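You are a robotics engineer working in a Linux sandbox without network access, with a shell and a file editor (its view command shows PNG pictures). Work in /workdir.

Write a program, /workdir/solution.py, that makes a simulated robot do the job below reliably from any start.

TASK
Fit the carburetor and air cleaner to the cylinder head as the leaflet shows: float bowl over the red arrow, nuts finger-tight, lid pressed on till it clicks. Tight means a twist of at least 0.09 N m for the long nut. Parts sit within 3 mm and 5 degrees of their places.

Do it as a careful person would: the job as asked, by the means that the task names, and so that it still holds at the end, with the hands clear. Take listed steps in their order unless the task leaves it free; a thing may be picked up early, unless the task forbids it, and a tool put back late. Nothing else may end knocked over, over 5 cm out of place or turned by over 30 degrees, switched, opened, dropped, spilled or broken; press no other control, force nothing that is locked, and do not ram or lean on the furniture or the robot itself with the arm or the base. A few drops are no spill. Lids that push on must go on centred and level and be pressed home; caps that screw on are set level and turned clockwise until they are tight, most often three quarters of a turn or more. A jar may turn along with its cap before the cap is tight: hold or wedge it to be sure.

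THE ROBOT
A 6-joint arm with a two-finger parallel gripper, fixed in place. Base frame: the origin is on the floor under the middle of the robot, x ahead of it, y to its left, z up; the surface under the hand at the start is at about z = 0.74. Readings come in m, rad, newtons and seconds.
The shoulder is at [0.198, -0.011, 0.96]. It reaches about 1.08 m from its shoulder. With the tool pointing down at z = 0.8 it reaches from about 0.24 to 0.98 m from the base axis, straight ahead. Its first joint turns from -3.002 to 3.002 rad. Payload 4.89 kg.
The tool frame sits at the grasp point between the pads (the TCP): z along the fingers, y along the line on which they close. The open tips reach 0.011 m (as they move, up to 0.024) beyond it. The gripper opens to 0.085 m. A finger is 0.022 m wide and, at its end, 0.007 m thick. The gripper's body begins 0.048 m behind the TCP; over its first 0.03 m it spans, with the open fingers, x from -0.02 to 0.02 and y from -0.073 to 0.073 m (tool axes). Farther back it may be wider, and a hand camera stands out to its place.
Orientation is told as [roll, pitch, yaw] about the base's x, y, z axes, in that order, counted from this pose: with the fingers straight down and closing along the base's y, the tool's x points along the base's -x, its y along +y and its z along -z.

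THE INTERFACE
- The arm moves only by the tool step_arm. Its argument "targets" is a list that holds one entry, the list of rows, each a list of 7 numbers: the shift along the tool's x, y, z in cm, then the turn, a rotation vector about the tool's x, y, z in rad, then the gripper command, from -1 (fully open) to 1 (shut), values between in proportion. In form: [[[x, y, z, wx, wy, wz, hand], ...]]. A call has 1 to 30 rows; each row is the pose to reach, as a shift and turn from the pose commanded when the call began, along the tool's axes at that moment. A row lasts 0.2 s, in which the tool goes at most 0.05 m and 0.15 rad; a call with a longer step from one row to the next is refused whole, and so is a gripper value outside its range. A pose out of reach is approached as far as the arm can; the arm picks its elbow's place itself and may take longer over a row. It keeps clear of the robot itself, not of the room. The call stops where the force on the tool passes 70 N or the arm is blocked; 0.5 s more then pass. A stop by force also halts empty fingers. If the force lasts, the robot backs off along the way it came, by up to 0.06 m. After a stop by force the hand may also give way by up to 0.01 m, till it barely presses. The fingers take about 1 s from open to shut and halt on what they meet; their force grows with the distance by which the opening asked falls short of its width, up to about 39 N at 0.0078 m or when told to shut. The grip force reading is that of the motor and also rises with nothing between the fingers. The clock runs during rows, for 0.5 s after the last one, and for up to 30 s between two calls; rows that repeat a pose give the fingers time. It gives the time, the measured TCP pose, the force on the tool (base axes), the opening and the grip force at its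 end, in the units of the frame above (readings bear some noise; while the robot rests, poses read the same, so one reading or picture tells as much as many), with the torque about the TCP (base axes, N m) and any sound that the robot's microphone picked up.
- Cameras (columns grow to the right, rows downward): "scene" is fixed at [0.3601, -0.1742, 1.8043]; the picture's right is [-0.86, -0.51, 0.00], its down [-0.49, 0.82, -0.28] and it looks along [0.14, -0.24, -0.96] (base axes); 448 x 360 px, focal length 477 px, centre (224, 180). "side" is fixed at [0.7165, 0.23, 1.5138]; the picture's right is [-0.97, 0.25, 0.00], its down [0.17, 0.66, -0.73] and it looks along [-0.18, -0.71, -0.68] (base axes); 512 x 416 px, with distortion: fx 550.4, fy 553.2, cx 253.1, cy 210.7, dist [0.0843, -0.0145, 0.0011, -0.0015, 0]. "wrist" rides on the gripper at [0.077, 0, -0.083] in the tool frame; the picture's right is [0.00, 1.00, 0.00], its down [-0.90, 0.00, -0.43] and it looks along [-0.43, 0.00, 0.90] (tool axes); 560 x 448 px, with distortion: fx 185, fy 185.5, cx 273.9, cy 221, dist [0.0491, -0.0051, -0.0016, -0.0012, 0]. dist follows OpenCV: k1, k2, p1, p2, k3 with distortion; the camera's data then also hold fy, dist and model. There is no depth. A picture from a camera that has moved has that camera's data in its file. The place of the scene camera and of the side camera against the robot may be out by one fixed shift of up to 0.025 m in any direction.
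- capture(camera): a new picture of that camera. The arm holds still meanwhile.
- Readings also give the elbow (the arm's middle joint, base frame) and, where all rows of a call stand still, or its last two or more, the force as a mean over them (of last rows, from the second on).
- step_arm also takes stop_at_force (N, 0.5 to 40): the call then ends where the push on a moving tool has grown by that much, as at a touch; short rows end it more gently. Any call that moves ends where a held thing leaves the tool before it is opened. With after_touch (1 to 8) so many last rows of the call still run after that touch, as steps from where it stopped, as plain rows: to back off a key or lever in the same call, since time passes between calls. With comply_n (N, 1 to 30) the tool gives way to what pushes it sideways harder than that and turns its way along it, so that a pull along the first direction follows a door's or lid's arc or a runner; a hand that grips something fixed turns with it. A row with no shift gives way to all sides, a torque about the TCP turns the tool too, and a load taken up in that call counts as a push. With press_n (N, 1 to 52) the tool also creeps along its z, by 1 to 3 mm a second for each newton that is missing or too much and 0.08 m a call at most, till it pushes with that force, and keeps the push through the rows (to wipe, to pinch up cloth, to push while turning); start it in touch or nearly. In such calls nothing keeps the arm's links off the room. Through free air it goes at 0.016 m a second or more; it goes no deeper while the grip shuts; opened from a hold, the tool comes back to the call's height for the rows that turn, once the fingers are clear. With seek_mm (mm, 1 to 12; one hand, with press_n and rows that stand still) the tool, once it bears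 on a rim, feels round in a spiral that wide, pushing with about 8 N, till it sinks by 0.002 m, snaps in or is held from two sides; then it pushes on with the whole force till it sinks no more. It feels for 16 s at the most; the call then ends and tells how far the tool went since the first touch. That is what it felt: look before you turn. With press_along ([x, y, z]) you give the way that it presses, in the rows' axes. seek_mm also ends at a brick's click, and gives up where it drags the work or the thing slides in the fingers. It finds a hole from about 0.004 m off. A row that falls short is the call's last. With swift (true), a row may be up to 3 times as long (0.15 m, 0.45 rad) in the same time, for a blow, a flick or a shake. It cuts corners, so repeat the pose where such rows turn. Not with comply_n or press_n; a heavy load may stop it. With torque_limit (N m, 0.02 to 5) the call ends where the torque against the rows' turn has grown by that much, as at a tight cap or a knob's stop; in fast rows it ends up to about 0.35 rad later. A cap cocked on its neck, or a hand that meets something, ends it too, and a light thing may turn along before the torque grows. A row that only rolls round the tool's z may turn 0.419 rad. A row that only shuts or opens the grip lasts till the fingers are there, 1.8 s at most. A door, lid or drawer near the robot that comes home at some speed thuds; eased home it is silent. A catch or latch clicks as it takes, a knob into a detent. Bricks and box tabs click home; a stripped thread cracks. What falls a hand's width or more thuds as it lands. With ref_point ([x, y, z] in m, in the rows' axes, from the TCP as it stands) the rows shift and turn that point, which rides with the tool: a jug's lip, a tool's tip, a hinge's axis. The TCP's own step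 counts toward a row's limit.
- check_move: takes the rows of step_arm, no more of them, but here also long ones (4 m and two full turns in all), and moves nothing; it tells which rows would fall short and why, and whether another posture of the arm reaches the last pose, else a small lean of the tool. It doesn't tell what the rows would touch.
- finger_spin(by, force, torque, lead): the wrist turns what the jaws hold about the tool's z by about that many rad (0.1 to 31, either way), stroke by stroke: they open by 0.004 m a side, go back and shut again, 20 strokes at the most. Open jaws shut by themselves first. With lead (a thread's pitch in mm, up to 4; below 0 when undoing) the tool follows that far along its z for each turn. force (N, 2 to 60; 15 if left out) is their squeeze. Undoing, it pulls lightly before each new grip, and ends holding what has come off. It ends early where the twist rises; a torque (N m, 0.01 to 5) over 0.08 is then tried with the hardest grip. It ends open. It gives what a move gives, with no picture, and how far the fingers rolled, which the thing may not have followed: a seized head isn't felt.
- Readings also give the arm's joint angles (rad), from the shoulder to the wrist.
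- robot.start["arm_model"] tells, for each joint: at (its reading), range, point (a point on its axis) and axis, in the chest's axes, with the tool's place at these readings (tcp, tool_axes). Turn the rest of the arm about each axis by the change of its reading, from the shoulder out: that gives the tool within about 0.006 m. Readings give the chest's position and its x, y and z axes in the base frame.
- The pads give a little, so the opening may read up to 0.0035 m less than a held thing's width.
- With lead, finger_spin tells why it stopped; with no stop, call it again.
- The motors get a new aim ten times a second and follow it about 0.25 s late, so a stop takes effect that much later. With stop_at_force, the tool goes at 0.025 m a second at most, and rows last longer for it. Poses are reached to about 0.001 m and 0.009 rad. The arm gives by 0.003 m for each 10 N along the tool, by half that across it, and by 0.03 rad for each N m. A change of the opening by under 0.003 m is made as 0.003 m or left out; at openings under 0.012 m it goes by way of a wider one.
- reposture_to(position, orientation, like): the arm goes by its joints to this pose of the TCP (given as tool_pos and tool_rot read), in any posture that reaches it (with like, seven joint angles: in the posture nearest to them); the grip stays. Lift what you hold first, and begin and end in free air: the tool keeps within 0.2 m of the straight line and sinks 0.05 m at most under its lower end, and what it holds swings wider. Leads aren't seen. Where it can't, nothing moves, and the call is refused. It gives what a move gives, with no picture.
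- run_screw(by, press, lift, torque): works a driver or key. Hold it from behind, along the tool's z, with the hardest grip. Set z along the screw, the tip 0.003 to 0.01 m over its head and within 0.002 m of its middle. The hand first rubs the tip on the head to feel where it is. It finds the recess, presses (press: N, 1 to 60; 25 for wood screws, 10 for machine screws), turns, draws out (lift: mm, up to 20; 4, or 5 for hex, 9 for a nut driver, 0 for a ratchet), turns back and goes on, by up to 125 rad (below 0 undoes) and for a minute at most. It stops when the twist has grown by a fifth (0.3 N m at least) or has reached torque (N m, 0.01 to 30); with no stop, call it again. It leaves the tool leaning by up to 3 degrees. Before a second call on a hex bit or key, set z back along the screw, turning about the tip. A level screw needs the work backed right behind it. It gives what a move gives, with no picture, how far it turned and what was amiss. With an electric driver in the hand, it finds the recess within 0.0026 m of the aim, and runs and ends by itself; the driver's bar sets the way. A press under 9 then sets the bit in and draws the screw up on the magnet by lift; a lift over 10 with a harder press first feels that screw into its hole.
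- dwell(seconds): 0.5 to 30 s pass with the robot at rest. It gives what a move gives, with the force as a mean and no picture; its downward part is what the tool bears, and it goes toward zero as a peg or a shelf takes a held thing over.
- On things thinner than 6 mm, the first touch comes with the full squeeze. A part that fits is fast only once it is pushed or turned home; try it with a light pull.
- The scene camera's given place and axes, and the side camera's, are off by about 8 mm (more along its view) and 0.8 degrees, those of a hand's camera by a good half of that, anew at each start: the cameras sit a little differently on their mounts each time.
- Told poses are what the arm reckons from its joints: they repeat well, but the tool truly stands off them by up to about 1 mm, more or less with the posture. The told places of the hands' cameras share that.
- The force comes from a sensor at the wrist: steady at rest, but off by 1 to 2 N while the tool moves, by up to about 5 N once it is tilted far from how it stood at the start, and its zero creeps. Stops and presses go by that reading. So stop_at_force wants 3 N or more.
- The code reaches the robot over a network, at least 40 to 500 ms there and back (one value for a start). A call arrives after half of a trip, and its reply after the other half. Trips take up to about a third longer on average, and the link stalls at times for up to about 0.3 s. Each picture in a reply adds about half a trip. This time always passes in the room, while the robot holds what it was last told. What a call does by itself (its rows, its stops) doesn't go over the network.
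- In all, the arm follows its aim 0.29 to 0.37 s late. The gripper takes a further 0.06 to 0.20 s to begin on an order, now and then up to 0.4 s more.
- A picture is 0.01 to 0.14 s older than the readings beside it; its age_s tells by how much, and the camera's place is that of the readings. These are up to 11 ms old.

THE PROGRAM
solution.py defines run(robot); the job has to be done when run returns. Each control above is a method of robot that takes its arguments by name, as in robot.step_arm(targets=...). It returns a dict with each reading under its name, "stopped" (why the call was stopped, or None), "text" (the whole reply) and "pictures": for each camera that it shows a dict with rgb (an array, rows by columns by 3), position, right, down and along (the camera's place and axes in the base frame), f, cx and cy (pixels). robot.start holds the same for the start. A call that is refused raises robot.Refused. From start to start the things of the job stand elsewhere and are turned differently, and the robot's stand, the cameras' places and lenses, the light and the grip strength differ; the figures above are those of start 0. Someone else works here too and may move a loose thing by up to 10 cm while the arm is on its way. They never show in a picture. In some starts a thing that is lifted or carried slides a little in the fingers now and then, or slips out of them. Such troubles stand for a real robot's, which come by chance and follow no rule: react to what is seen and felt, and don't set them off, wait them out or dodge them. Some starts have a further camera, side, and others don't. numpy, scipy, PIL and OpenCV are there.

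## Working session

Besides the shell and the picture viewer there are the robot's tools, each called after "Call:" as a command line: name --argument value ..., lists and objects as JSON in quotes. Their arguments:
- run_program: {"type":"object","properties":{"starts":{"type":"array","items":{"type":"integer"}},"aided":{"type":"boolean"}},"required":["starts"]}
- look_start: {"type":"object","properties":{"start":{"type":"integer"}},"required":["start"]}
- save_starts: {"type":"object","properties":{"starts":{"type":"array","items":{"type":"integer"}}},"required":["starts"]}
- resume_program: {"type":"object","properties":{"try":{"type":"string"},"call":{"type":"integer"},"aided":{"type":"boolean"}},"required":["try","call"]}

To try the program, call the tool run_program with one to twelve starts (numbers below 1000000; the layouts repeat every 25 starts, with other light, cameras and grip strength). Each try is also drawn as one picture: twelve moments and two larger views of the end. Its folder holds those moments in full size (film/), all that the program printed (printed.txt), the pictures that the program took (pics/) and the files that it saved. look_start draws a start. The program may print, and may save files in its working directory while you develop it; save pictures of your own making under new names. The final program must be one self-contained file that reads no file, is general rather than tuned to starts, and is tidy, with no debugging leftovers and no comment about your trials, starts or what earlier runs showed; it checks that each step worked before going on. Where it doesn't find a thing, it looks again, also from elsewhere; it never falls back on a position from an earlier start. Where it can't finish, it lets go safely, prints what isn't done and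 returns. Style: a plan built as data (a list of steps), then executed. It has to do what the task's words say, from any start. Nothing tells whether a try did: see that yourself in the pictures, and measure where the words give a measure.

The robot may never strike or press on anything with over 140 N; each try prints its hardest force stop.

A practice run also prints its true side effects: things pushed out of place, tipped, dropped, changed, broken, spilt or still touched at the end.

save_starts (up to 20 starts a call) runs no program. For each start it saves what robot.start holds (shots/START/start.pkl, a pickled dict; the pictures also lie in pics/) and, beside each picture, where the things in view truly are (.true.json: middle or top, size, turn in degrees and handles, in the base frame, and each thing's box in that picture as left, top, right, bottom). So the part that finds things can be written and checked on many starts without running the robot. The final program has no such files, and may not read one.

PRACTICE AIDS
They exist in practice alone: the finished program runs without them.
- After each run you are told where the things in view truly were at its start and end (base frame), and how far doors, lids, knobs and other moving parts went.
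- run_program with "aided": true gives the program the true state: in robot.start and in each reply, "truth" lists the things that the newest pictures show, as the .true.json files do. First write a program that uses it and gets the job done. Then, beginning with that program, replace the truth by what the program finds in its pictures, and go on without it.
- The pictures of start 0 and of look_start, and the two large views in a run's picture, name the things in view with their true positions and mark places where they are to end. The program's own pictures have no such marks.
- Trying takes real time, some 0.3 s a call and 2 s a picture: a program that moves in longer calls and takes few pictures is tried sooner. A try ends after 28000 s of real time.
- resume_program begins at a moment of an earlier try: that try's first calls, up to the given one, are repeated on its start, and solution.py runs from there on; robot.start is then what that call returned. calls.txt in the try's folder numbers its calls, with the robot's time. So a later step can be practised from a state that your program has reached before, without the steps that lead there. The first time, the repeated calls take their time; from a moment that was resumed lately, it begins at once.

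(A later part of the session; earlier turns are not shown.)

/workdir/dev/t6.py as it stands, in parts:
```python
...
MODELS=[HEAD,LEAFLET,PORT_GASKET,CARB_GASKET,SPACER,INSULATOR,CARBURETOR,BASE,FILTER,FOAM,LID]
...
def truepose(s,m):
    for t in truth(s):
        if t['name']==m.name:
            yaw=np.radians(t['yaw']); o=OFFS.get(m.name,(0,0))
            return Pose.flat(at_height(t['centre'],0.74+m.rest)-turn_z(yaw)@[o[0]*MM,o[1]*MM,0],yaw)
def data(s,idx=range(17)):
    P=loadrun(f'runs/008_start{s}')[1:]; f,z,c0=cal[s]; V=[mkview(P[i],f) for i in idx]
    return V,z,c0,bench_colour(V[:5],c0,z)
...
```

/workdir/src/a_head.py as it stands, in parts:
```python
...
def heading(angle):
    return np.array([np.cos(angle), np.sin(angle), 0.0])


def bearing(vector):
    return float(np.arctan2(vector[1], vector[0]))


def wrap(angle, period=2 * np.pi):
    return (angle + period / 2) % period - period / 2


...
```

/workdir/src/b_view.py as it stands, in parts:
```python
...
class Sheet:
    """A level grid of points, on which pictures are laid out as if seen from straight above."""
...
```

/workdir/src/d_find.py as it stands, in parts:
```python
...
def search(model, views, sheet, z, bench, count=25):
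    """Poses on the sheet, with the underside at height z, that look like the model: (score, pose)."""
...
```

```bash
cd /workdir && cat src/a_head.py src/b_view.py
```

```text
"""Fits the carburetor and air cleaner to the cylinder head, in the order of the leaflet.

The hand camera is calibrated on the grain of the bench.  Edge models of the parts are then
found in its pictures.  PLAN lists the steps; each one looks at its part just before taking it,
measures it in the fingers, fits it, and checks the result.

Lengths are in metres, except in the part models, which are drawn in millimetres.  The frame of
a part has its origin in the middle of its underside, x along the two studs and the red arrow
toward -y.
"""
from dataclasses import dataclass, field

import cv2
import numpy as np
from scipy.optimize import least_squares
from scipy.spatial.transform import Rotation

MM = 0.001
BENCH_Z = 0.74
UP = np.array([0.0, 0.0, 1.0])
DOWN_AXES = np.diag([-1.0, 1.0, -1.0])      # the tool's axes at orientation [0, 0, 0]
CAMERA_IN_TOOL = np.array([0.077, 0.0, -0.083])


class Trouble(Exception):
    """A step did not work."""


# ---------------------------------------------------------------- geometry

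def turn(vector):
    return Rotation.from_rotvec(vector).as_matrix()


def turn_z(angle):
    return turn(UP * angle)


def turn_of(matrix):
    return Rotation.from_matrix(matrix).as_rotvec()


def heading(angle):
    return np.array([np.cos(angle), np.sin(angle), 0.0])


def bearing(vector):
    return float(np.arctan2(vector[1], vector[0]))


def wrap(angle, period=2 * np.pi):
    return (angle + period / 2) % period - period / 2


def unit(vectors):
    return vectors / np.maximum(np.linalg.norm(vectors, axis=-1, keepdims=True), 1e-12)


def at_height(point, z):
    return np.array([point[0], point[1], z])


def tool_axes(yaw, lean=0.0):
    """Fingers down, then leaned so that they point along the heading `yaw`, away from the camera."""
    return turn_z(yaw) @ turn([0.0, -lean, 0.0]) @ DOWN_AXES


@dataclass
class Pose:
    p: np.ndarray
    R: np.ndarray

    @staticmethod
    def flat(point, yaw):
        return Pose(np.array(point, float), turn_z(yaw))

    def __call__(self, points):
        return np.asarray(points) @ self.R.T + self.p

    def __matmul__(self, other):
        return Pose(self(other.p), self.R @ other.R)

    def inverse(self):
        return Pose(-self.R.T @ self.p, self.R.T)

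    def shifted(self, by):
        return Pose(self.p + by, self.R)

    @property
    def yaw(self):
        return bearing(self.R[:, 0])

    @property
    def tilt(self):
        return float(np.arccos(np.clip(self.R[2, 2], -1, 1)))


def tip_reach(opening):
    """How far the fingertips stand out beyond the TCP."""
    return float(np.interp(opening, [0.015, 0.03, 0.045, 0.06, 0.072, 0.085],
                           [0.0243, 0.0237, 0.0221, 0.0191, 0.0159, 0.0113]))


# ---------------------------------------------------------------- pictures

def hand_blocks(opening):
    """Corners of convex blocks that cover what the hand camera sees of the hand (tool frame)."""
    tip, gap = tip_reach(opening) / MM, opening / 2 / MM
    sections = [[(11, gap, gap + 7.5, tip), (11, gap, gap + 14, tip - 38)],
                [(18, gap + 1, gap + 12, tip - 42), (19.5, 6, 22, -62)],
                [(14, gap + 6, gap + 24, tip - 44), (12, 45, 72, -75)],
                [(18, 0, 30, -50), (38, 0, 42, -85)]]
    for side in (-1, 1):
        for block in sections:
            yield MM * np.array([(x, side * y, z) for half, inner, outer, z in block
                                 for x in (-half, half) for y in (inner, outer)])


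class View:
    """A picture with its camera.  `fix` is the camera's true offset from its told place."""

    def __init__(self, picture, fix=np.zeros(6), tool=None, opening=0.085):
        self.rgb = np.asarray(picture["rgb"])
        self.log = np.log(self.rgb.astype(np.float32) + 12)
        self.soft = cv2.GaussianBlur(np.sqrt(self.rgb.astype(np.float32) + 12) / 8, (0, 0), 0.6)
        left, _, right = np.linalg.svd(np.column_stack([picture[k] for k in ("right", "down", "along")]))
        self.told = Pose(np.array(picture["position"], float), left @ right)
        self.focal = np.array([picture["f"], picture.get("fy", picture["f"])])
        self.centre = np.array([picture["cx"], picture["cy"]]) - 0.5
        self.lens = np.array(picture.get("dist", np.zeros(5)), float)
        self.tool, self.opening = tool, opening
        self.correct(fix)

    def correct(self, fix):
        self.camera = self.told @ Pose(fix[:3], turn(fix[3:6]))
        self.free = np.zeros(self.rgb.shape[:2], np.uint8)
        self.free[3:-3, 3:-3] = 1
        if self.tool is not None:
            for block in hand_blocks(self.opening):
                share = np.linspace(0, 1, 8)[:, None, None, None]
                edges = (block[:, None] * share + block[None] * (1 - share)).reshape(-1, 3)
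                hull = cv2.convexHull(np.round(self.project(self.tool(edges))).astype(np.int32))
                cv2.fillConvexPoly(self.free, hull, 0)
            self.free = cv2.erode(self.free, np.ones((5, 5)))

    def bend(self, x, y):
        k1, k2, p1, p2, k3 = self.lens
        r2 = np.minimum(x * x + y * y, 5)
        gain = 1 + r2 * (k1 + r2 * (k2 + r2 * k3))
        return np.stack([x * gain + 2 * p1 * x * y + p2 * (r2 + 2 * x * x),
                         y * gain + p1 * (r2 + 2 * y * y) + 2 * p2 * x * y], -1)

    def project(self, points):
        local = (np.asarray(points) - self.camera.p) @ self.camera.R
        depth = np.maximum(local[..., 2], 1e-3)
        x, y = np.clip(local[..., 0] / depth, -9, 9), np.clip(local[..., 1] / depth, -9, 9)
        return self.bend(x, y) * self.focal + self.centre

    def on_plane(self, pixels, z):
        target = (np.asarray(pixels, float) - self.centre) / self.focal
        guess = target.copy()
        for _ in range(12):
            guess += target - self.bend(guess[..., 0], guess[..., 1])
        rays = np.concatenate([guess, np.ones_like(guess[..., :1])], -1) @ self.camera.R.T
        return self.camera.p + rays * (z - self.camera.p[2]) / rays[..., 2:]

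    @staticmethod
    def sample(image, pixels):
        grid = pixels.astype(np.float32).reshape(len(pixels), -1, 2)
        values = cv2.remap(image, grid[..., 0], grid[..., 1], cv2.INTER_LINEAR)
        return values.reshape(pixels.shape[:-1] + image.shape[2:])

    def sees(self, pixels):
        return self.sample(self.free, pixels) > 0


class Sheet:
    """A level grid of points, on which pictures are laid out as if seen from straight above."""

    def __init__(self, middle, half_x, half_y, step, yaw=0.0):
        self.frame, self.step = Pose.flat(at_height(middle, 0), yaw), step
        self.half = np.array([round(half_x / step), round(half_y / step)])
        self.cells = np.stack(np.meshgrid(*[np.arange(2 * n + 1) for n in self.half]), -1)

    def point(self, cells, z):
        flat = (np.asarray(cells) - self.half) * self.step
        return self.frame(np.concatenate([flat, np.full_like(flat[..., :1], z)], -1))

    def lay(self, view, z):
        """The picture's log colours on the plane at height z, and how sharply each cell is seen."""
        points = self.point(self.cells, z)
        pixels = view.project(points)
        seen = cv2.erode(view.sees(pixels).astype(np.uint8), np.ones((5, 5)))
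        drop = max(view.camera.p[2] - z, 0.0)
        sharpness = view.focal[0] * MM * drop / np.sum((points - view.camera.p) ** 2, -1)
        return view.sample(view.log, pixels), (seen * sharpness).astype(np.float32)


def grain_matches(views, sheet, z, levels):
    """Points of the bench's grain followed from each picture into each other one."""
    laid = []
    for view in views:
        colours, sharpness = sheet.lay(view, z)
        grey = colours.mean(-1)
        grain = cv2.GaussianBlur(grey, (0, 0), 1.0) - cv2.GaussianBlur(grey, (0, 0), 6.0)
        usable = cv2.erode((sharpness > 0.25).astype(np.uint8), np.ones((25, 25)))
        laid.append((np.clip(128 + 600 * grain, 0, 255).astype(np.uint8), usable))
    for i, (first, mask_i) in enumerate(laid):
        for j, (second, mask_j) in enumerate(laid[:i]):
            start = cv2.goodFeaturesToTrack(first, 120, 0.002, 20, mask=mask_i & mask_j, blockSize=9)
            if start is None:
                continue
            track = dict(winSize=(25, 25), maxLevel=levels)
            end, there, misfit = cv2.calcOpticalFlowPyrLK(first, second, start, None, **track)
            back, home, _ = cv2.calcOpticalFlowPyrLK(second, first, end, None, **track)
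            good = ((there & home > 0) & (misfit < 14) & (np.linalg.norm(back - start, axis=2) < 0.5)).ravel()
            if good.sum() > 3:
                rays = [views[k].camera.inverse()(sheet.point(cells[good, 0], z))
                        for k, cells in ((i, start), (j, end))]
                yield views[i], rays[0], views[j], rays[1]
                yield views[j], rays[1], views[i], rays[0]


def calibrate(views, middle):
    """The hand camera's offset and the bench's height that make all pictures of the bench agree."""
    sheet = Sheet(middle, 0.24, 0.24, 0.001)
    state = np.r_[np.zeros(6), BENCH_Z]
    for levels, scales in ((3, (3.0, 1.0, 0.3)), (0, (0.3,)), (0, (0.2,))):
        matches = list(grain_matches(views, sheet, state[6], levels))
        if sum(len(match[1]) for match in matches) < 200:
            raise Trouble("the hand camera could not be calibrated")

        def misfit(x):
            offset = Pose(x[:3], turn(x[3:6]))
            errors = [x[:3] / 0.02, x[3:6] / 0.05, [(x[6] - BENCH_Z) / 0.01]]
            for one, rays, other, seen in matches:
                camera = one.told @ offset
                rays = rays @ camera.R.T
                local = (other.told @ offset).inverse()(camera.p + rays * (x[6] - camera.p[2]) / rays[:, 2:])
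                errors.append(((local / local[:, 2:] - seen / seen[:, 2:])[:, :2] * other.focal).ravel())
            return np.concatenate(errors)

        for scale in scales:
            state = least_squares(misfit, state, loss="cauchy", f_scale=scale, x_scale=MM).x
        for view in views:
            view.correct(state[:6])
    return state[:6], state[6]
```

```bash
cd /workdir && cat src/c_model.py src/d_find.py; cat dev/lib.py dev/t6.py dev/base.py dev/e5.py
```

```text
# ---------------------------------------------------------------- edge models

class Edges:
    """Points on the edges of a thing, each with its direction and the normal of its wall.

    drop: where the wall faces the camera, the outline lies this much lower.
    face: the edge shows only while this direction faces the camera.
    girth: the point lies on the axis of a rod, whose outline is this far to the side.
    """

    def __init__(self, rows):
        self.rows = rows
        self.point, self.along, self.normal, self.face = (rows[:, i:i + 3] for i in (0, 3, 6, 9))
        self.drop, self.girth = rows[:, 12], rows[:, 13]

    @staticmethod
    def of(point, along, normal=0.0, face=0.0, drop=0.0, girth=0.0):
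        rows = np.zeros((len(point), 14))
        rows[:, :3], rows[:, 3:6], rows[:, 6:9], rows[:, 9:12] = point * MM, along, normal, face
        rows[:, 12], rows[:, 13] = drop * MM, girth * MM
        return Edges(rows)

    def __add__(self, other):
        return Edges(np.vstack([self.rows, other.rows]))

    def where(self, keep):
        return Edges(self.rows[keep(*(self.point / MM).T)])

    def seen_from(self, eye):
        """Points, directions and outward normals of the edges that show from `eye`."""
        toward = unit(eye - self.point)
        beside = unit(np.cross(self.along, toward)) * np.sign(self.girth)[:, None]
        facing = np.sum(self.normal * toward, 1) > 0
        points = self.point + beside * np.abs(self.girth)[:, None] - UP * (facing * self.drop)[:, None]
        shows = (np.sum(self.face * toward, 1) > 0.12) | ~self.face.any(1)
        return points[shows], self.along[shows], (self.normal + beside)[shows]


def outline(discs, z, drop=0.0, hole=False, foot=False, spacing=1.5):
    """The level outline round some discs (x, y, radius), of a hole, or of the foot of a wall."""
    angles = np.linspace(0, 2 * np.pi, 361)
    rays = np.column_stack([np.cos(angles), np.sin(angles)])
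    discs = np.array(discs, float)
    outermost = discs[np.argmax(rays @ discs[:, :2].T + discs[:, 2], 1)]
    ring = outermost[:, :2] + rays * outermost[:, 2:]
    ring[-1] = ring[0]
    run = np.r_[0, np.cumsum(np.linalg.norm(np.diff(ring, axis=0), axis=1))]
    marks = np.linspace(0, run[-1], 4 * max(3, round(run[-1] / spacing / 4)), endpoint=False)
    x, y, angle = (np.interp(marks, run, values) for values in (*ring.T, angles))
    normal = np.column_stack([np.cos(angle), np.sin(angle), 0 * x]) * (-1 if hole else 1)
    return Edges.of(np.column_stack([x, y, 0 * x + z]), np.cross(UP, normal), normal, normal * foot, drop)


def line(start, end, normal=0.0, face=0.0, girth=0.0, spacing=1.5):
    start, end = np.array(start, float), np.array(end, float)
    count = max(2, round(np.linalg.norm(end - start) / spacing))
    return Edges.of(np.linspace(start, end, count), unit(end - start), normal, face, girth=girth)


def rod(start, end, radius, spacing=1.5):
    return line(start, end, girth=radius, spacing=spacing) + line(start, end, girth=-radius, spacing=spacing)


def corners(length, width, radius, y=0.0):
    return [(i * (length / 2 - radius), y + j * (width / 2 - radius), radius) for i in (-1, 1) for j in (-1, 1)]


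STUD_X = 21.5
STUD_TIP_Z = 152.0
PORT_Z = 61.0


def diamond(margin=0.0):
    return [(0, 0, 16.5 + margin), (STUD_X, 0, 8 + margin), (-STUD_X, 0, 8 + margin)]


def holes(z, drop=0.0):
    return (outline([(0, 0, 10)], z, drop, hole=True)
            + outline([(STUD_X, 0, 3.65)], z, drop, hole=True, spacing=1.0)
            + outline([(-STUD_X, 0, 3.65)], z, drop, hole=True, spacing=1.0))


# Colours as (brightness, red over green, blue over green), in logs against the bench's own colour:
# the middle of the range and its half width.
COLOURS = {
    "blue": ((0.2, -0.6, 0.6), (0.8, 0.35, 0.35)),
    "red": ((0.0, 0.55, 0.0), (0.7, 0.3, 0.25)),
    "brass": ((0.3, -0.05, -0.45), (1.0, 0.15, 0.3)),
    "brown": ((-0.2, 0.25, 0.0), (0.7, 0.2, 0.2)),
    "metal": ((0.6, -0.15, 0.1), (0.7, 0.12, 0.15)),
    "grey": ((-0.05, -0.22, 0.18), (0.6, 0.12, 0.12)),
    "black": ((-0.7, -0.17, 0.13), (0.6, 0.12, 0.13)),
    "orange": ((0.2, 0.45, -0.45), (0.5, 0.25, 0.3)),
    "yellow": ((0.4, -0.07, -0.6), (0.5, 0.12, 0.3)),
    "beige": ((0.4, -0.08, -0.08), (0.5, 0.1, 0.13)),
    "paper": ((0.8, -0.13, 0.05), (0.5, 0.1, 0.15)),
}


def spots(colour, z, *places):
    return colour, MM * np.array([(x, y, z) for x, y in places])


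@dataclass(eq=False)
class Model:
    name: str
    top: Edges                  # one level face, for finding the thing
    more: list                  # further edges, for fitting it
    colours: list
    bulk: list                  # upright prisms (length, width, y, height) that hold it
    symmetric: bool = True      # the same after half a turn
    rest: float = 0.0           # height of its underside over the bench at the start
    edges: Edges = field(init=False)

    def __post_init__(self):
        self.edges = sum(self.more, self.top)

    @property
    def height(self):
        return max(prism[3] for prism in self.bulk) * MM


ON_DIAMOND = [(x * i, y * j) for x, y in ((14, 3), (10, 9), (0, 13.5)) for i in (-1, 1) for j in (-1, 1)]
ON_OBLONG = [(x, y) for x in (-45, -33, 33, 45) for y in (-14, 0, 14)] + [(0, 16), (0, -16)]


def flat_part(name, colour, thickness, margin):
    return Model(name, outline(diamond(margin), thickness, thickness) + holes(thickness, thickness), [],
                 [spots(colour, thickness, *ON_DIAMOND)], [(59 + 2 * margin, 33 + 2 * margin, 0, thickness)],
                 rest=0.014)


def oblong_part(name, colour, length, width, radius, height):
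    shape = corners(length, width, radius)
    return Model(name, outline(shape, height, spacing=2.5), [outline(shape, 0, foot=True, spacing=2.5)],
                 [spots(colour, height, *ON_OBLONG)], [(length, width, 0, height)])


PORT_GASKET = flat_part("port gasket", "blue", 1.5, 1.0)
CARB_GASKET = flat_part("carburetor gasket", "red", 1.5, 1.0)
SPACER = flat_part("spacer plate", "brass", 4.0, 0.0)
INSULATOR = Model(
    "insulator block", outline(diamond(), 14) + holes(14),
    [outline(diamond(), 0, foot=True).where(lambda x, y, z: y < 5),
     outline(corners(60, 28, 5, y=26.5), 2, 2).where(lambda x, y, z: y > 22)],
    [spots("brown", 14, *ON_DIAMOND), spots("brown", 2, (-20, 32), (0, 33), (20, 32))],
    [(59, 33, 0, 14), (60, 28, 26.5, 2)], symmetric=False)
CARBURETOR = Model(
    "carburetor", outline(diamond(), 52) + holes(52), [],
    [spots("metal", 52, *ON_DIAMOND), spots("brass", 44, (-6, -34), (0, -31), (6, -34), (0, -37))],
    [(66, 52, 0, 52), (42, 34, -32, 47)], symmetric=False)
BASE = Model(
    "air cleaner base", outline(corners(124, 60, 14), 3, 3, spacing=2.5) + holes(2.5, 2.5), [],
    [spots("grey", 3, *ON_OBLONG)], [(124, 60, 0, 12)])
FILTER = oblong_part("pleated filter", "orange", 109, 45, 8, 28)
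FOAM = oblong_part("foam pad", "yellow", 108, 44, 8, 9)
LID = oblong_part("air cleaner lid", "black", 124, 60, 14, 43)
HEAD = Model(
    "cylinder head",
    outline(corners(154, 142, 0.5, y=-4.3), 18, spacing=4)
    + outline([(0, -72.5, 0.1), (-18.5, -46.3, 0.1), (18.5, -46.3, 0.1)], 18), [],
    [spots("red", 18, (0, -60), (-6, -53), (6, -53)),
     spots("beige", 18, (-40, -62), (40, -62), (-55, -45), (55, -45), (-55, 60), (55, 60))],
    [(154, 142, -4, 18), (132, 82, 6, PORT_Z), (50, 8, 0, STUD_TIP_Z)], symmetric=False)
LEAFLET = Model(
    "leaflet", line((-210, 0, 0), (210, 0, 0), normal=(0, -1, 0), spacing=4),
    [line((x, 2, 4), (x, 67, 132), normal=(np.sign(x), 0, 0), spacing=4) for x in (-210, 210)],
    [("paper", MM * np.array([(x, y, 2 * y) for x in (-195, -120, 0, 30, 195) for y in (5, 20)]))],
    [(420, 193, 96, 0)], symmetric=False)


# ---------------------------------------------------------------- finding and fitting

def tint(log_colours):
    red, green, blue = np.moveaxis(log_colours, -1, 0)
    return np.stack([(red + green + blue) / 3, red - green, blue - green], -1)


def bench_colour(views, middle, z):
    sheet = Sheet(middle, 0.2, 0.3, 0.004, bearing(middle))
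    laid = [sheet.lay(view, z) for view in views]
    return np.median(np.concatenate([tint(colours[sharp > 0]) for colours, sharp in laid]), 0)


def colours_at(points, views, bench):
    """The median tint of each point that is in view."""
    seen = np.full((len(views), len(points), 3), np.nan)
    for row, view in zip(seen, views):
        pixels = view.project(points)
        row[view.sees(pixels)] = (tint(view.sample(view.log, pixels)) - bench)[view.sees(pixels)]
    return np.nanmedian(seen[:, np.isfinite(seen[..., 0]).any(0)], 0) if np.isfinite(seen).any() else seen[0, :0]


def colour_match(model, pose, views, bench):
    """From 0 to 1: how well the pictures show the model's colours at this pose."""
    marks = []
    for name, points in model.colours:
        seen = colours_at(pose(points), views, bench)
        middle, spread = COLOURS[name]
        if len(seen):
            marks.append(np.mean(1 / (1 + np.sum(((seen - middle) / spread) ** 4, 1))))
    return float(np.prod(marks) ** (1 / len(marks))) if marks else 0.0


def edge_field(views, sheet, z):
    """Edge directions (as doubled angles) on the plane at height z, averaged over the pictures."""
    total, weight = 0.0, 0.0
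    for view in views:
        colours, sharpness = sheet.lay(view, z)
        colours = cv2.GaussianBlur(tint(colours) * np.float32([1, 1.5, 1.5]), (0, 0), 0.7)
        slope = cv2.Sobel(colours, -1, 1, 0, scale=1 / 8) + 1j * cv2.Sobel(colours, -1, 0, 1, scale=1 / 8)
        total = total + sharpness ** 2 * np.sum(slope ** 2, -1) / (np.sum(np.abs(slope) ** 2, -1) + 0.04 ** 2)
        weight = weight + sharpness ** 2
    return total / (weight + 0.02)


def peaks(score, count, apart):
    """The cells (column, row) of the highest local maxima."""
    rows, columns = np.nonzero((score >= cv2.dilate(score, np.ones((apart, apart)))) & (score > 0))
    order = np.argsort(-score[rows, columns])[:count]
    return np.column_stack([columns[order], rows[order]])


def search(model, views, sheet, z, bench, count=25):
    """Poses on the sheet, with the underside at height z, that look like the model: (score, pose)."""
    edges = edge_field(views, sheet, z + np.median(model.top.point[:, 2]))
    planes = [cv2.GaussianBlur(part.astype(np.float32), (0, 0), 0.7) for part in (edges.real, edges.imag)]
    span = np.linalg.norm(model.top.point[:, :2], axis=1).max() / sheet.step
    half = int(span) + 2
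    mirrored = np.allclose(model.top.point[:, :2].mean(0), 0, atol=MM)
    sweep = np.pi if mirrored else 2 * np.pi
    angles = np.linspace(0, sweep, int(sweep * span / 1.8) + 1, endpoint=False)
    best, best_angle = np.zeros((2,) + edges.shape, np.float32)
    for angle in angles:
        cells = np.round(model.top.point @ turn_z(angle).T / sheet.step).astype(int) + half
        doubled = 2 * (np.arctan2(model.top.normal[:, 1], model.top.normal[:, 0]) + angle)
        score = 0
        for plane, weights in zip(planes, (np.cos(doubled), np.sin(doubled))):
            kernel = np.zeros((2 * half + 1, 2 * half + 1), np.float32)
            np.add.at(kernel, (cells[:, 1], cells[:, 0]), weights / len(weights))
            score = score + cv2.filter2D(plane, -1, kernel, borderType=cv2.BORDER_CONSTANT)
        best_angle[score > best] = angle
        best = np.maximum(best, score)
    found = []
    for column, row in peaks(best, count, 9):
        for flip in (0.0, np.pi) if mirrored and not model.symmetric else (0.0,):
            pose = Pose.flat(sheet.point([column, row], z), sheet.frame.yaw + best_angle[row, column] + flip)
            found.append((float(best[row, column]) * (0.1 + 0.9 * colour_match(model, pose, views, bench)), pose))
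    return sorted(found, key=lambda entry: -entry[0])


def nearest_edges(edges, pose, view, reach):
    """For each edge point in view: where the picture shows an edge within `reach` pixels, and how clearly."""
    points, along, outward = edges.seen_from(pose.inverse()(view.camera.p))
    pixels = view.project(pose(points))
    across = unit(view.project(pose(points + along * 1e-4)) - pixels)[:, ::-1] * [1, -1]
    across *= np.where(np.sum(across * (view.project(pose(points + outward * 1e-4)) - pixels), 1) < 0, -1, 1)[:, None]
    offsets = np.arange(-reach - 1, reach + 1.01, 0.5)
    path = pixels[:, None] + across[:, None] * offsets[:, None]
    sideways = across[:, None, ::-1] * [0.7, -0.7]
    profile = sum(view.sample(view.soft, path + k * sideways) for k in (-1, 0, 1)) / 3
    slope = np.linalg.norm(profile[:, 2:] - profile[:, :-2], axis=2)
    before, here, after = slope[:, :-2], slope[:, 1:-1], slope[:, 2:]
    merit = here / (here + 0.1) * ((here >= before) & (here > after)) / (1 + (offsets[2:-2] / reach) ** 2)
    pick = np.arange(len(points)), merit.argmax(1)
    bow = np.minimum(before[pick] - 2 * here[pick] + after[pick], -1e-6)
    shift = offsets[2:-2][pick[1]] + np.clip(0.25 * (before[pick] - after[pick]) / bow, -0.25, 0.25)
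    clarity = (merit[pick] > 0) * here[pick] ** 2 / (here[pick] ** 2 + 0.04 ** 2)
    shown = view.sees(pixels)
    return points[shown], (pixels + across * shift[:, None])[shown], across[shown], clarity[shown]


def fit(edges, guess, views, slack, reaches=(4, 3, 2, 1.5, 1.5)):
    """Lays the edges on the pictures.  slack: how far (x, y, z, three turns) the guess may be off.

    Gives the pose and the share of the edge points that lie on an edge of the pictures.
    """
    def posed(x):
        return Pose(guess.p + x[:3], turn(x[3:6]) @ guess.R)

    slack = np.r_[slack, 0.3]           # the last unknown is how much blur widens the thing, in pixels
    state, share = np.zeros(7), 0.0
    for reach in reaches:
        found = [(view, *nearest_edges(edges, posed(state), view, reach)) for view in views]
        clarity = np.concatenate([entry[4] for entry in found])
        if len(clarity) < 20:
            return guess, 0.0

        def gaps(x):
            pose = posed(x)
            return np.concatenate([np.sum((view.project(pose(points)) - pixels) * across, 1) + x[6]
                                   for view, points, pixels, across, _ in found])

        for _ in range(3):
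            gap = gaps(state)
            nudges = np.diag([1e-5] * 7)
            slopes = np.column_stack([gaps(state + nudge) - gap for nudge in nudges]) / 1e-5 * slack
            weight = clarity / (1 + (gap / (0.3 * reach)) ** 2) ** 2
            state += slack * np.linalg.solve(slopes.T @ (slopes * weight[:, None]) + np.eye(7),
                                             -slopes.T @ (gap * weight) - state / slack)
        share = float(np.mean(clarity * (np.abs(gaps(state)) < 0.8)))
    return posed(state), share


LYING = np.array([0.01, 0.01, 0.0005, 0.002, 0.002, 0.2])       # slack of a thing that rests on something level


import glob,json,pickle,sys,time,os
src=''.join(open(f).read() for f in sorted(glob.glob('/workdir/src/*.py')))
exec(compile(src,'all','exec'))
np.set_printoptions(precision=4,suppress=True,linewidth=200)
def truth(s):
    T={}
    for c in ['scene','wrist','side']:
        for t in json.load(open(f'/workdir/shots/{s%25}/pics/000_{c}.true.json'))['things']:
            T[(t['name'],tuple(t['centre']))]=t
    return list(T.values())
def loadpic(fn):
    p=json.load(open(fn[:-4]+'.json')); p['rgb']=cv2.imread(fn)[...,::-1].copy(); return p
_d=pickle.load(open('/workdir/shots/0/start.pkl','rb'))
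_M=View(_d['pictures']['wrist']).told
_m=_d['arm_model']
MOUNT=Pose(np.array(_d['tool_pos']),DOWN_AXES).inverse()@_M
def mkview(p,fix=np.zeros(6),opening=0.085):
    t=View(p).told@MOUNT.inverse()
    return View(p,fix,t,opening)
def loadrun(d,cam='wrist'): return [loadpic(f) for f in sorted(glob.glob(d+f'/pics/*_{cam}.png'))]
def grid(ims,cols,fn='/workdir/v/a.png',gamma=0.75):
    ims=list(ims); H=max(i.shape[0] for i in ims); W=max(i.shape[1] for i in ims)
    ims=[np.pad(i,((0,H-i.shape[0]),(0,W-i.shape[1]),(0,0))) for i in ims]
    while len(ims)%cols: ims.append(ims[0]*0)
    M=np.vstack([np.hstack(ims[i:i+cols]) for i in range(0,len(ims),cols)])
    cv2.imwrite(fn,(255*(M/255.)**gamma).astype(np.uint8)[...,::-1])
exec(open('/workdir/dev/lib.py').read())
cal=pickle.load(open('dev/cal.pkl','rb'))
MODELS=[HEAD,LEAFLET,PORT_GASKET,CARB_GASKET,SPACER,INSULATOR,CARBURETOR,BASE,FILTER,FOAM,LID]
OFFS={'insulator block':(0,12),'carburetor':(2.5,-11.2)}
def truepose(s,m):
    for t in truth(s):
        if t['name']==m.name:
            yaw=np.radians(t['yaw']); o=OFFS.get(m.name,(0,0))
            return Pose.flat(at_height(t['centre'],0.74+m.rest)-turn_z(yaw)@[o[0]*MM,o[1]*MM,0],yaw)
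def data(s,idx=range(17)):
    P=loadrun(f'runs/008_start{s}')[1:]; f,z,c0=cal[s]; V=[mkview(P[i],f) for i in idx]
    return V,z,c0,bench_colour(V[:5],c0,z)
if __name__=='__main__':
    C={}
    for s in range(100,112):
        V,z,c0,b=data(s); print(s,b.round(2))
        for m in MODELS[2:]:
            p=truepose(s,m)
            for k,(n,pts) in enumerate(m.colours):
                for v in V:
                    c=colours_at(p(pts),[v],b)
                    if len(c)>2 and np.linalg.norm((v.camera.p-p.p)[:2])<0.3: C.setdefault((m.name,n,k),[]).append(np.median(c,0))
    for k,v in C.items(): print(k,len(v),np.percentile(v,[2,50,98],axis=0).T.round(2).tolist())
import numpy as np, cv2, pickle, json, time
from scipy.spatial.transform import Rotation as Rot
R0=np.diag([-1.,1.,-1.])
def rotz(a): return Rot.from_euler('z',a).as_matrix()
def toolR(rpy): return Rot.from_euler('xyz',rpy).as_matrix()@R0
def pose(yaw,pitch=0): return rotz(yaw)@Rot.from_euler('y',-pitch).as_matrix()@R0
class Arm:
    def __init__(s,robot):
        s.r=robot; s.last=robot.start; s.g=-1.; s.n=0; s.log=[]
        s.p=np.array(s.last['tool_pos']); s.R=toolR(s.last['tool_rot'])
    def mp(s): return np.array(s.last['tool_pos'])
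    def mR(s): return toolR(s.last['tool_rot'])
    def grip(s,w,n=3):
        s.g=float(np.clip(1-2*w/0.085,-1,1))
        s.last=s.r.step_arm(targets=[[[0,0,0,0,0,0,s.g]]*n]); return s.last
    def go(s,p,R=None,step=0.045,turn=0.14,hold=0,**kw):
        p=np.array(p,float); R=s.R if R is None else R
        s.p=p; s.R=R
        while True:
            mR=s.mR()
            d=mR.T@(p-s.mp()); w=Rot.from_matrix(mR.T@R).as_rotvec()
            n=int(max(1,np.ceil(np.linalg.norm(d)/step),np.ceil(np.linalg.norm(w)/turn)))
            m=min(n,30-hold)
            rows=[[*(d*100*i/n),*(w*i/n),s.g] for i in range(1,m+1)]
            rows+=[rows[-1]]*hold
            s.last=s.r.step_arm(targets=[[[float(x) for x in r] for r in rows]],**kw)
            if s.last['stopped']: print('STOP',s.last['stopped'])
            if m==n or s.last['stopped']: return s.last
    def err(s): return np.round((s.mp()-s.p)*1000,1),np.round(Rot.from_matrix(s.mR()@s.R.T).as_rotvec()*1000,0)
    def snap(s,name,cam='wrist'):
        r=s.r.capture(camera=cam)
        pic=r['pictures'][cam]
        s.log.append(dict(name=name,pic=pic,tool_pos=s.last['tool_pos'],tool_rot=s.last['tool_rot'],truth=r.get('truth'),grip=s.last['grip_width']))
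        return pic
    def save(s,fn='log.pkl'): pickle.dump(s.log,open(fn,'wb'))
CAM=np.array([0.077,0,-0.083])
def run(robot):
    a=Arm(robot)
    pic=robot.start['pictures']['scene']
    c0=pic['position']+pic['along']*(0.74-pic['position'][2])/pic['along'][2]
    r0=np.hypot(*c0[:2]); az=np.arctan2(c0[1],c0[0])
    u=np.array([np.cos(az),np.sin(az),0]); n=np.array([-u[1],u[0],0]); Z=np.array([0,0,1.])
    cap=lambda c='wrist':robot.capture(camera=c)
    r=np.clip(r0,0.6,0.72)
    for t in (-0.36,-0.18,0,0.18,0.36):
        a.go(u*r+n*t+Z*1.04,pose(az),hold=1); cap()
    c=u*(r-0.1)+Z*0.74
    for dy,pitch,dist,side in ((1.45,0,0.32,0),(0,0.5,0.36,0),(-1.45,0,0.32,0),(0,-0.35,0.34,0)):
        R=pose(az+dy,pitch); ang=-np.radians(25.5)+0.15
        d=R@np.array([np.sin(ang),0,np.cos(ang)])
        p=c-d*dist/abs(d[2])*0.95-R@CAM; p[2]=max(p[2],0.96)
        a.go(p,R,hold=1); cap()
    for rr,ts in ((min(r0+0.08,0.78),(-0.36,-0.12,0.12,0.36)),(min(r0+0.08,0.78)-0.2,(0.36,0.12,-0.12,-0.36))):
        for t in ts:
            a.go(u*rr+n*t+Z*0.95,pose(az),hold=1); cap()
    a.go(u*0.3-n*0.45+Z*1.1,pose(az-0.8)); cap('scene')
```

View /workdir/start0/pics/000_scene.png

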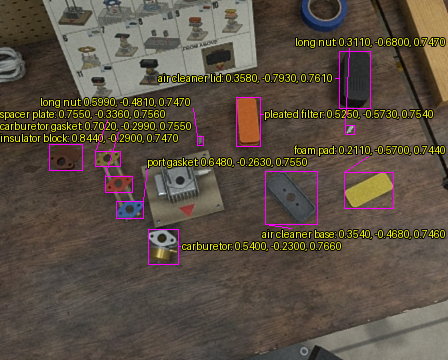

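```bash
cd /workdir && python3 -c "
import pickle
for r in ['005','006']:
    L=pickle.load(open(f'runs/{r}_start16/log.pkl','rb'))
    print(r,[(i,l['name']) for i,l in enumerate(L)])
"; cat dev/show.py; cat shots/16/pics/000_scene.true.json | head -60
```

```text
005 [(0, 'head'), (1, 'head'), (2, 'head'), (3, 'head'), (4, 'head'), (5, 'head'), (6, 'port gasket'), (7, 'port gasket'), (8, 'port gasket'), (9, 'insulator block'), (10, 'insulator block'), (11, 'insulator block'), (12, 'carburetor gasket'), (13, 'carburetor gasket'), (14, 'carburetor gasket'), (15, 'carburetor'), (16, 'carburetor'), (17, 'carburetor'), (18, 'spacer plate'), (19, 'spacer plate'), (20, 'spacer plate'), (21, 'air cleaner base'), (22, 'air cleaner base'), (23, 'air cleaner base'), (24, 'pleated filter'), (25, 'pleated filter'), (26, 'pleated filter'), (27, 'foam pad'), (28, 'foam pad'), (29, 'foam pad'), (30, 'long nut'), (31, 'long nut'), (32, 'long nut'), (33, 'long nut'), (34, 'long nut'), (35, 'long nut'), (36, 'air cleaner lid'), (37, 'air cleaner lid'), (38, 'air cleaner lid')]
006 [(0, 'stud'), (1, 'stud'), (2, 'stud'), (3, 'stud'), (4, 'stud'), (5, 'nut'), (6, 'nut'), (7, 'nut'), (8, 'nut'), (9, 'nut'), (10, 'nut'), (11, 'w0.085'), (12, 'w0.06'), (13, 'w0.045'), (14, 'w0.02'), (15, 'w0.01'), (16, 'w0'), (17, 'side'), (18, 'side'), (19, 'side')]
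import pickle,numpy as np,cv2,sys
fn=sys.argv[1]; idx=eval(sys.argv[2]); cols=int(sys.argv[3]); crop=eval(sys.argv[4]) if len(sys.argv)>4 else (0,448,0,560); sc=float(sys.argv[5]) if len(sys.argv)>5 else 1
L=pickle.load(open(fn,'rb'))
ims=[]
for i in idx:
    if i>=len(L): continue
    im=L[i]['pic']['rgb'][crop[0]:crop[1],crop[2]:crop[3]]
    im=cv2.resize(im,None,fx=sc,fy=sc,interpolation=cv2.INTER_CUBIC)
    im=(255*(im/255.)**0.75).astype(np.uint8)
    cv2.putText(im,f"{i} {L[i]['name']}",(5,15),0,0.5,(0,255,0),1); ims.append(im)
while len(ims)%cols: ims.append(ims[0]*0)
cv2.imwrite('v/a.png',np.vstack([np.hstack(ims[i:i+cols]) for i in range(0,len(ims),cols)])[...,::-1])
{"time_s": 0.0, "things": [{"name": "port gasket", "centre": [0.604, 0.558, 0.755], "size": [0.061, 0.035, 0.002], "yaw": -82.0, "tilt": 0, "foot_top_z": [0.754, 0.755], "box": [311, 153, 332, 170]}, {"name": "insulator block", "centre": [0.468, 0.536, 0.747], "size": [0.06, 0.057, 0.014], "yaw": -24.0, "tilt": 0, "foot_top_z": [0.74, 0.754], "box": [276, 107, 299, 131]}, {"name": "carburetor gasket", "centre": [0.669, 0.567, 0.755], "size": [0.061, 0.035, 0.002], "yaw": -82.0, "tilt": 0, "foot_top_z": [0.754, 0.755], "box": [327, 174, 348, 191]}, {"name": "carburetor", "centre": [0.499, 0.695, 0.766], "size": [0.064, 0.075, 0.052], "yaw": 37.0, "tilt": 0, "foot_top_z": [0.74, 0.792], "box": [337, 84, 366, 113]}, {"name": "spacer plate", "centre": [0.733, 0.576, 0.756], "size": [0.059, 0.033, 0.004], "yaw": -82.0, "tilt": 0, "foot_top_z": [0.754, 0.758], "box": [343, 195, 364, 212]}, {"name": "air cleaner base", "centre": [0.52, 0.25, 0.746], "size": [0.124, 0.06, 0.012], "yaw": 131.0, "tilt": 0, "foot_top_z": [0.74, 0.752], "box": [178, 194, 207, 215]}, {"name": "pleated filter", "centre": [0.746,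 0.324, 0.754], "size": [0.109, 0.045, 0.028], "yaw": -60.0, "tilt": 0, "foot_top_z": [0.74, 0.768], "box": [248, 234, 285, 280]}, {"name": "foam pad", "centre": [0.579, -0.081, 0.744], "size": [0.108, 0.044, 0.009], "yaw": 47.0, "tilt": 0, "foot_top_z": [0.74, 0.749], "box": [64, 259, 111, 287]}, {"name": "long nut", "centre": [0.549, 0.115, 0.747], "size": [0.014, 0.014, 0.018], "yaw": -48.0, "tilt": 93, "foot_top_z": [0.739, 0.754], "box": [150, 221, 158, 229]}, {"name": "long nut", "centre": [0.669, 0.279, 0.747], "size": [0.014, 0.014, 0.018], "yaw": 44.0, "tilt": 93, "foot_top_z": [0.739, 0.754], "box": [231, 233, 239, 241]}, {"name": "air cleaner lid", "centre": [0.729, 0.03, 0.761], "size": [0.124, 0.06, 0.043], "yaw": 4.0, "tilt": 0, "foot_top_z": [0.74, 0.783], "box": [131, 281, 178, 338]}, {"name": "carburetor leaflet", "centre": [0.909, 0.32, 0.873], "size": [0.42, 0.193, 0.265], "yaw": -90.0, "tilt": 0, "foot_top_z": [0.74, 1.005], "box": [201, 241, 434, 360]}, {"name": "gasket stand", "centre": [0.668, 0.567, 0.747], "size": [0.038, 0.17, 0.014], "yaw": -82.0, "tilt": 0, "foot_top_z": [0.74, 0.754], "box": [310, 152, 363, 215]}]}
```

```bash
cd /workdir && python3 dev/show.py runs/005_start16/log.pkl "[0,1,2,3,4,5]" 3
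```

```text
(no output)
```

View /workdir/v/a.png

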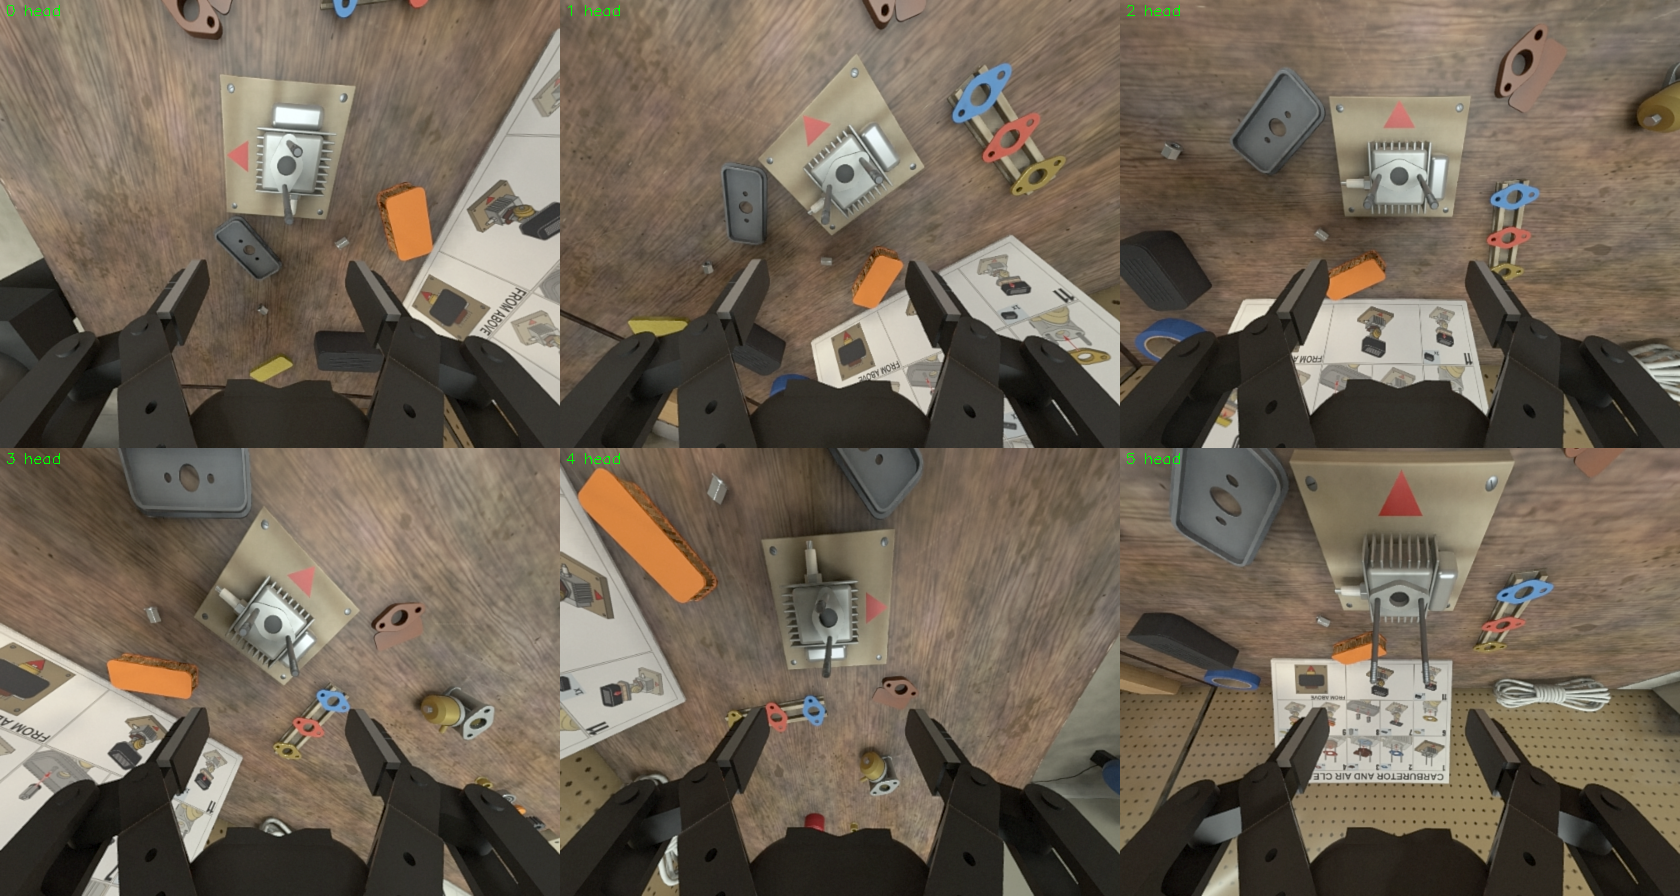

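```bash
cd /workdir && python3 - <<'E'
import re
s=open('src/c_model.py').read()
a=s.index('COLOURS = {'); b=s.index('}\n',a)+2
s=s[:a]+'''COLOURS = {
    "blue": ((0.2, -0.56, 0.5), (0.8, 0.3, 0.3)),
    "red": ((0.05, 0.58, -0.02), (0.7, 0.3, 0.2)),
    "brass": ((0.35, -0.04, -0.38), (0.9, 0.15, 0.22)),
    "brown": ((0.0, 0.17, -0.06), (0.7, 0.18, 0.2)),
    "metal": ((0.5, -0.17, 0.12), (0.7, 0.1, 0.12)),
    "grey": ((0.15, -0.18, 0.17), (0.55, 0.1, 0.1)),
    "black": ((-0.45, -0.15, 0.15), (0.55, 0.1, 0.11)),
    "orange": ((0.15, 0.45, -0.54), (0.6, 0.22, 0.3)),
    "yellow": ((0.4, -0.05, -0.65), (0.6, 0.14, 0.3)),
    "beige": ((0.4, -0.08, -0.08), (0.5, 0.1, 0.13)),
    "paper": ((0.8, -0.13, 0.05), (0.5, 0.1, 0.15)),
}
'''+s[b:]
open('src/c_model.py','w').write(s)
E
cat > dev/t7.py <<'E'
exec(open('/workdir/dev/t6.py').read().split("if __name__")[0])
for s in map(int,sys.argv[1:]):
    V,z,c0,b=data(s,range(9))
    sh=Sheet(c0+heading(bearing(c0))*0.06,0.38,0.66,0.002,bearing(c0))
    print('start',s)
    for m in MODELS:
        t=time.time()
        F=search(m,V,sh,z+m.rest,b)
        tp=truepose(s,m)
        o=''
        for sc,p in F[:3]:
            if tp is not None:
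                o+=f' {sc:.2f}[{np.linalg.norm((p.p-tp.p)[:2])*1000:.0f}mm {np.degrees(wrap(p.yaw-tp.yaw,np.pi if m.symmetric else 2*np.pi)):.0f}]'
            else: o+=f' {sc:.2f}{p.p[:2].round(3)} {np.degrees(p.yaw):.0f}'
        print(f'  {m.name:18s}',o,f'{time.time()-t:.1f}s')
E
python3 dev/t7.py 100 101 105
```

```text
start 100
  cylinder head       0.59[ 0.575 -0.366] -135 0.15[ 0.672 -0.243] 45 0.14[ 0.546 -0.271] -11 3.6s
  leaflet             0.78[ 0.728 -0.573] -135 0.65[ 0.728 -0.573] 45 0.23[ 0.265 -0.133] 45 3.5s
  port gasket         0.72[2mm 4] 0.16[642mm -36] 0.13[20mm -3] 0.8s
  carburetor gasket   0.66[2mm -3] 0.19[141mm -43] 0.16[164mm 17] 0.8s
  spacer plate        0.61[2mm 0] 0.16[257mm -6] 0.12[18mm -6] 0.8s
  insulator block     0.48[1mm 177] 0.45[1mm -3] 0.24[105mm 45] 0.8s
  carburetor          0.57[4mm 2] 0.30[4mm -178] 0.16[21mm 9] 0.9s
  air cleaner base    0.71[1mm 2] 0.13[44mm 2] 0.12[42mm 2] 1.8s
  pleated filter      0.87[2mm -1] 0.09[313mm -69] 0.08[434mm 10] 1.6s
  foam pad            0.91[2mm 2] 0.08[383mm -9] 0.07[433mm -13] 1.6s
  air cleaner lid     0.69[2mm -2] 0.39[22mm -2] 0.12[324mm 24] 1.8s
start 101
  cylinder head       0.57[0.766 0.201] -89 0.12[0.768 0.311] 162 0.12[0.673 0.243] 41 3.6s
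  leaflet             0.79[1.021 0.11 ] -91 0.62[1.021 0.11 ] 89 0.18[0.381 0.598] 90 3.6s
  port gasket         0.76[1mm 3] 0.14[19mm -4] 0.13[21mm 9] 0.8s
  carburetor gasket   0.70[1mm 3] 0.16[160mm 49] 0.16[234mm -17] 0.8s
  spacer plate        0.60[0mm -2] 0.14[20mm -2] 0.12[210mm -9] 0.7s
  insulator block     0.43[1mm -1] 0.38[1mm 179] 0.24[234mm 13] 0.8s
  carburetor          0.68[2mm -3] 0.24[2mm 177] 0.16[33mm 74] 0.8s
  air cleaner base    0.74[1mm 1] 0.15[43mm 1] 0.14[43mm -2] 1.8s
  pleated filter      0.88[1mm 2] 0.08[300mm -63] 0.06[237mm -27] 1.5s
  foam pad            0.85[2mm 0] 0.07[266mm 55] 0.07[300mm 55] 1.5s
  air cleaner lid     0.67[1mm 2] 0.19[435mm -27] 0.18[446mm -27] 1.8s
start 105
  cylinder head       0.61[0.715 0.348] -90 0.10[0.728 0.592] -11 0.06[0.683 0.349] -92 3.7s
  leaflet             0.76[0.971 0.287] -90 0.59[0.971 0.287] 90 0.44[0.332 0.424] 90 3.6s
  port gasket         0.71[1mm -2] 0.17[22mm -15] 0.17[751mm 5] 0.8s
  carburetor gasket   0.61[2mm -2] 0.19[294mm 52] 0.16[20mm -2] 0.8s
  spacer plate        0.52[1mm 1] 0.07[271mm 49] 0.07[432mm -6] 0.8s
  insulator block     0.44[2mm -3] 0.41[2mm 177] 0.23[177mm 163] 0.8s
  carburetor          0.28[3mm -1] 0.17[3mm 179] 0.10[19mm -8] 0.9s
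  air cleaner base    0.70[2mm 1] 0.13[484mm -69] 0.12[45mm 1] 1.8s
  pleated filter      0.83[1mm -1] 0.08[533mm -8] 0.07[279mm -1] 1.6s
  foam pad            0.91[1mm -2] 0.11[755mm 13] 0.07[118mm 13] 1.6s
  air cleaner lid     0.78[1mm 1] 0.15[220mm -47] 0.08[371mm 54] 1.8s
```

```bash
cd /workdir && python3 dev/show.py runs/005_start16/log.pkl "[9,10,11,15,16,17]" 3 "(40,300,140,420)" 2
```

```text
(no output)
```

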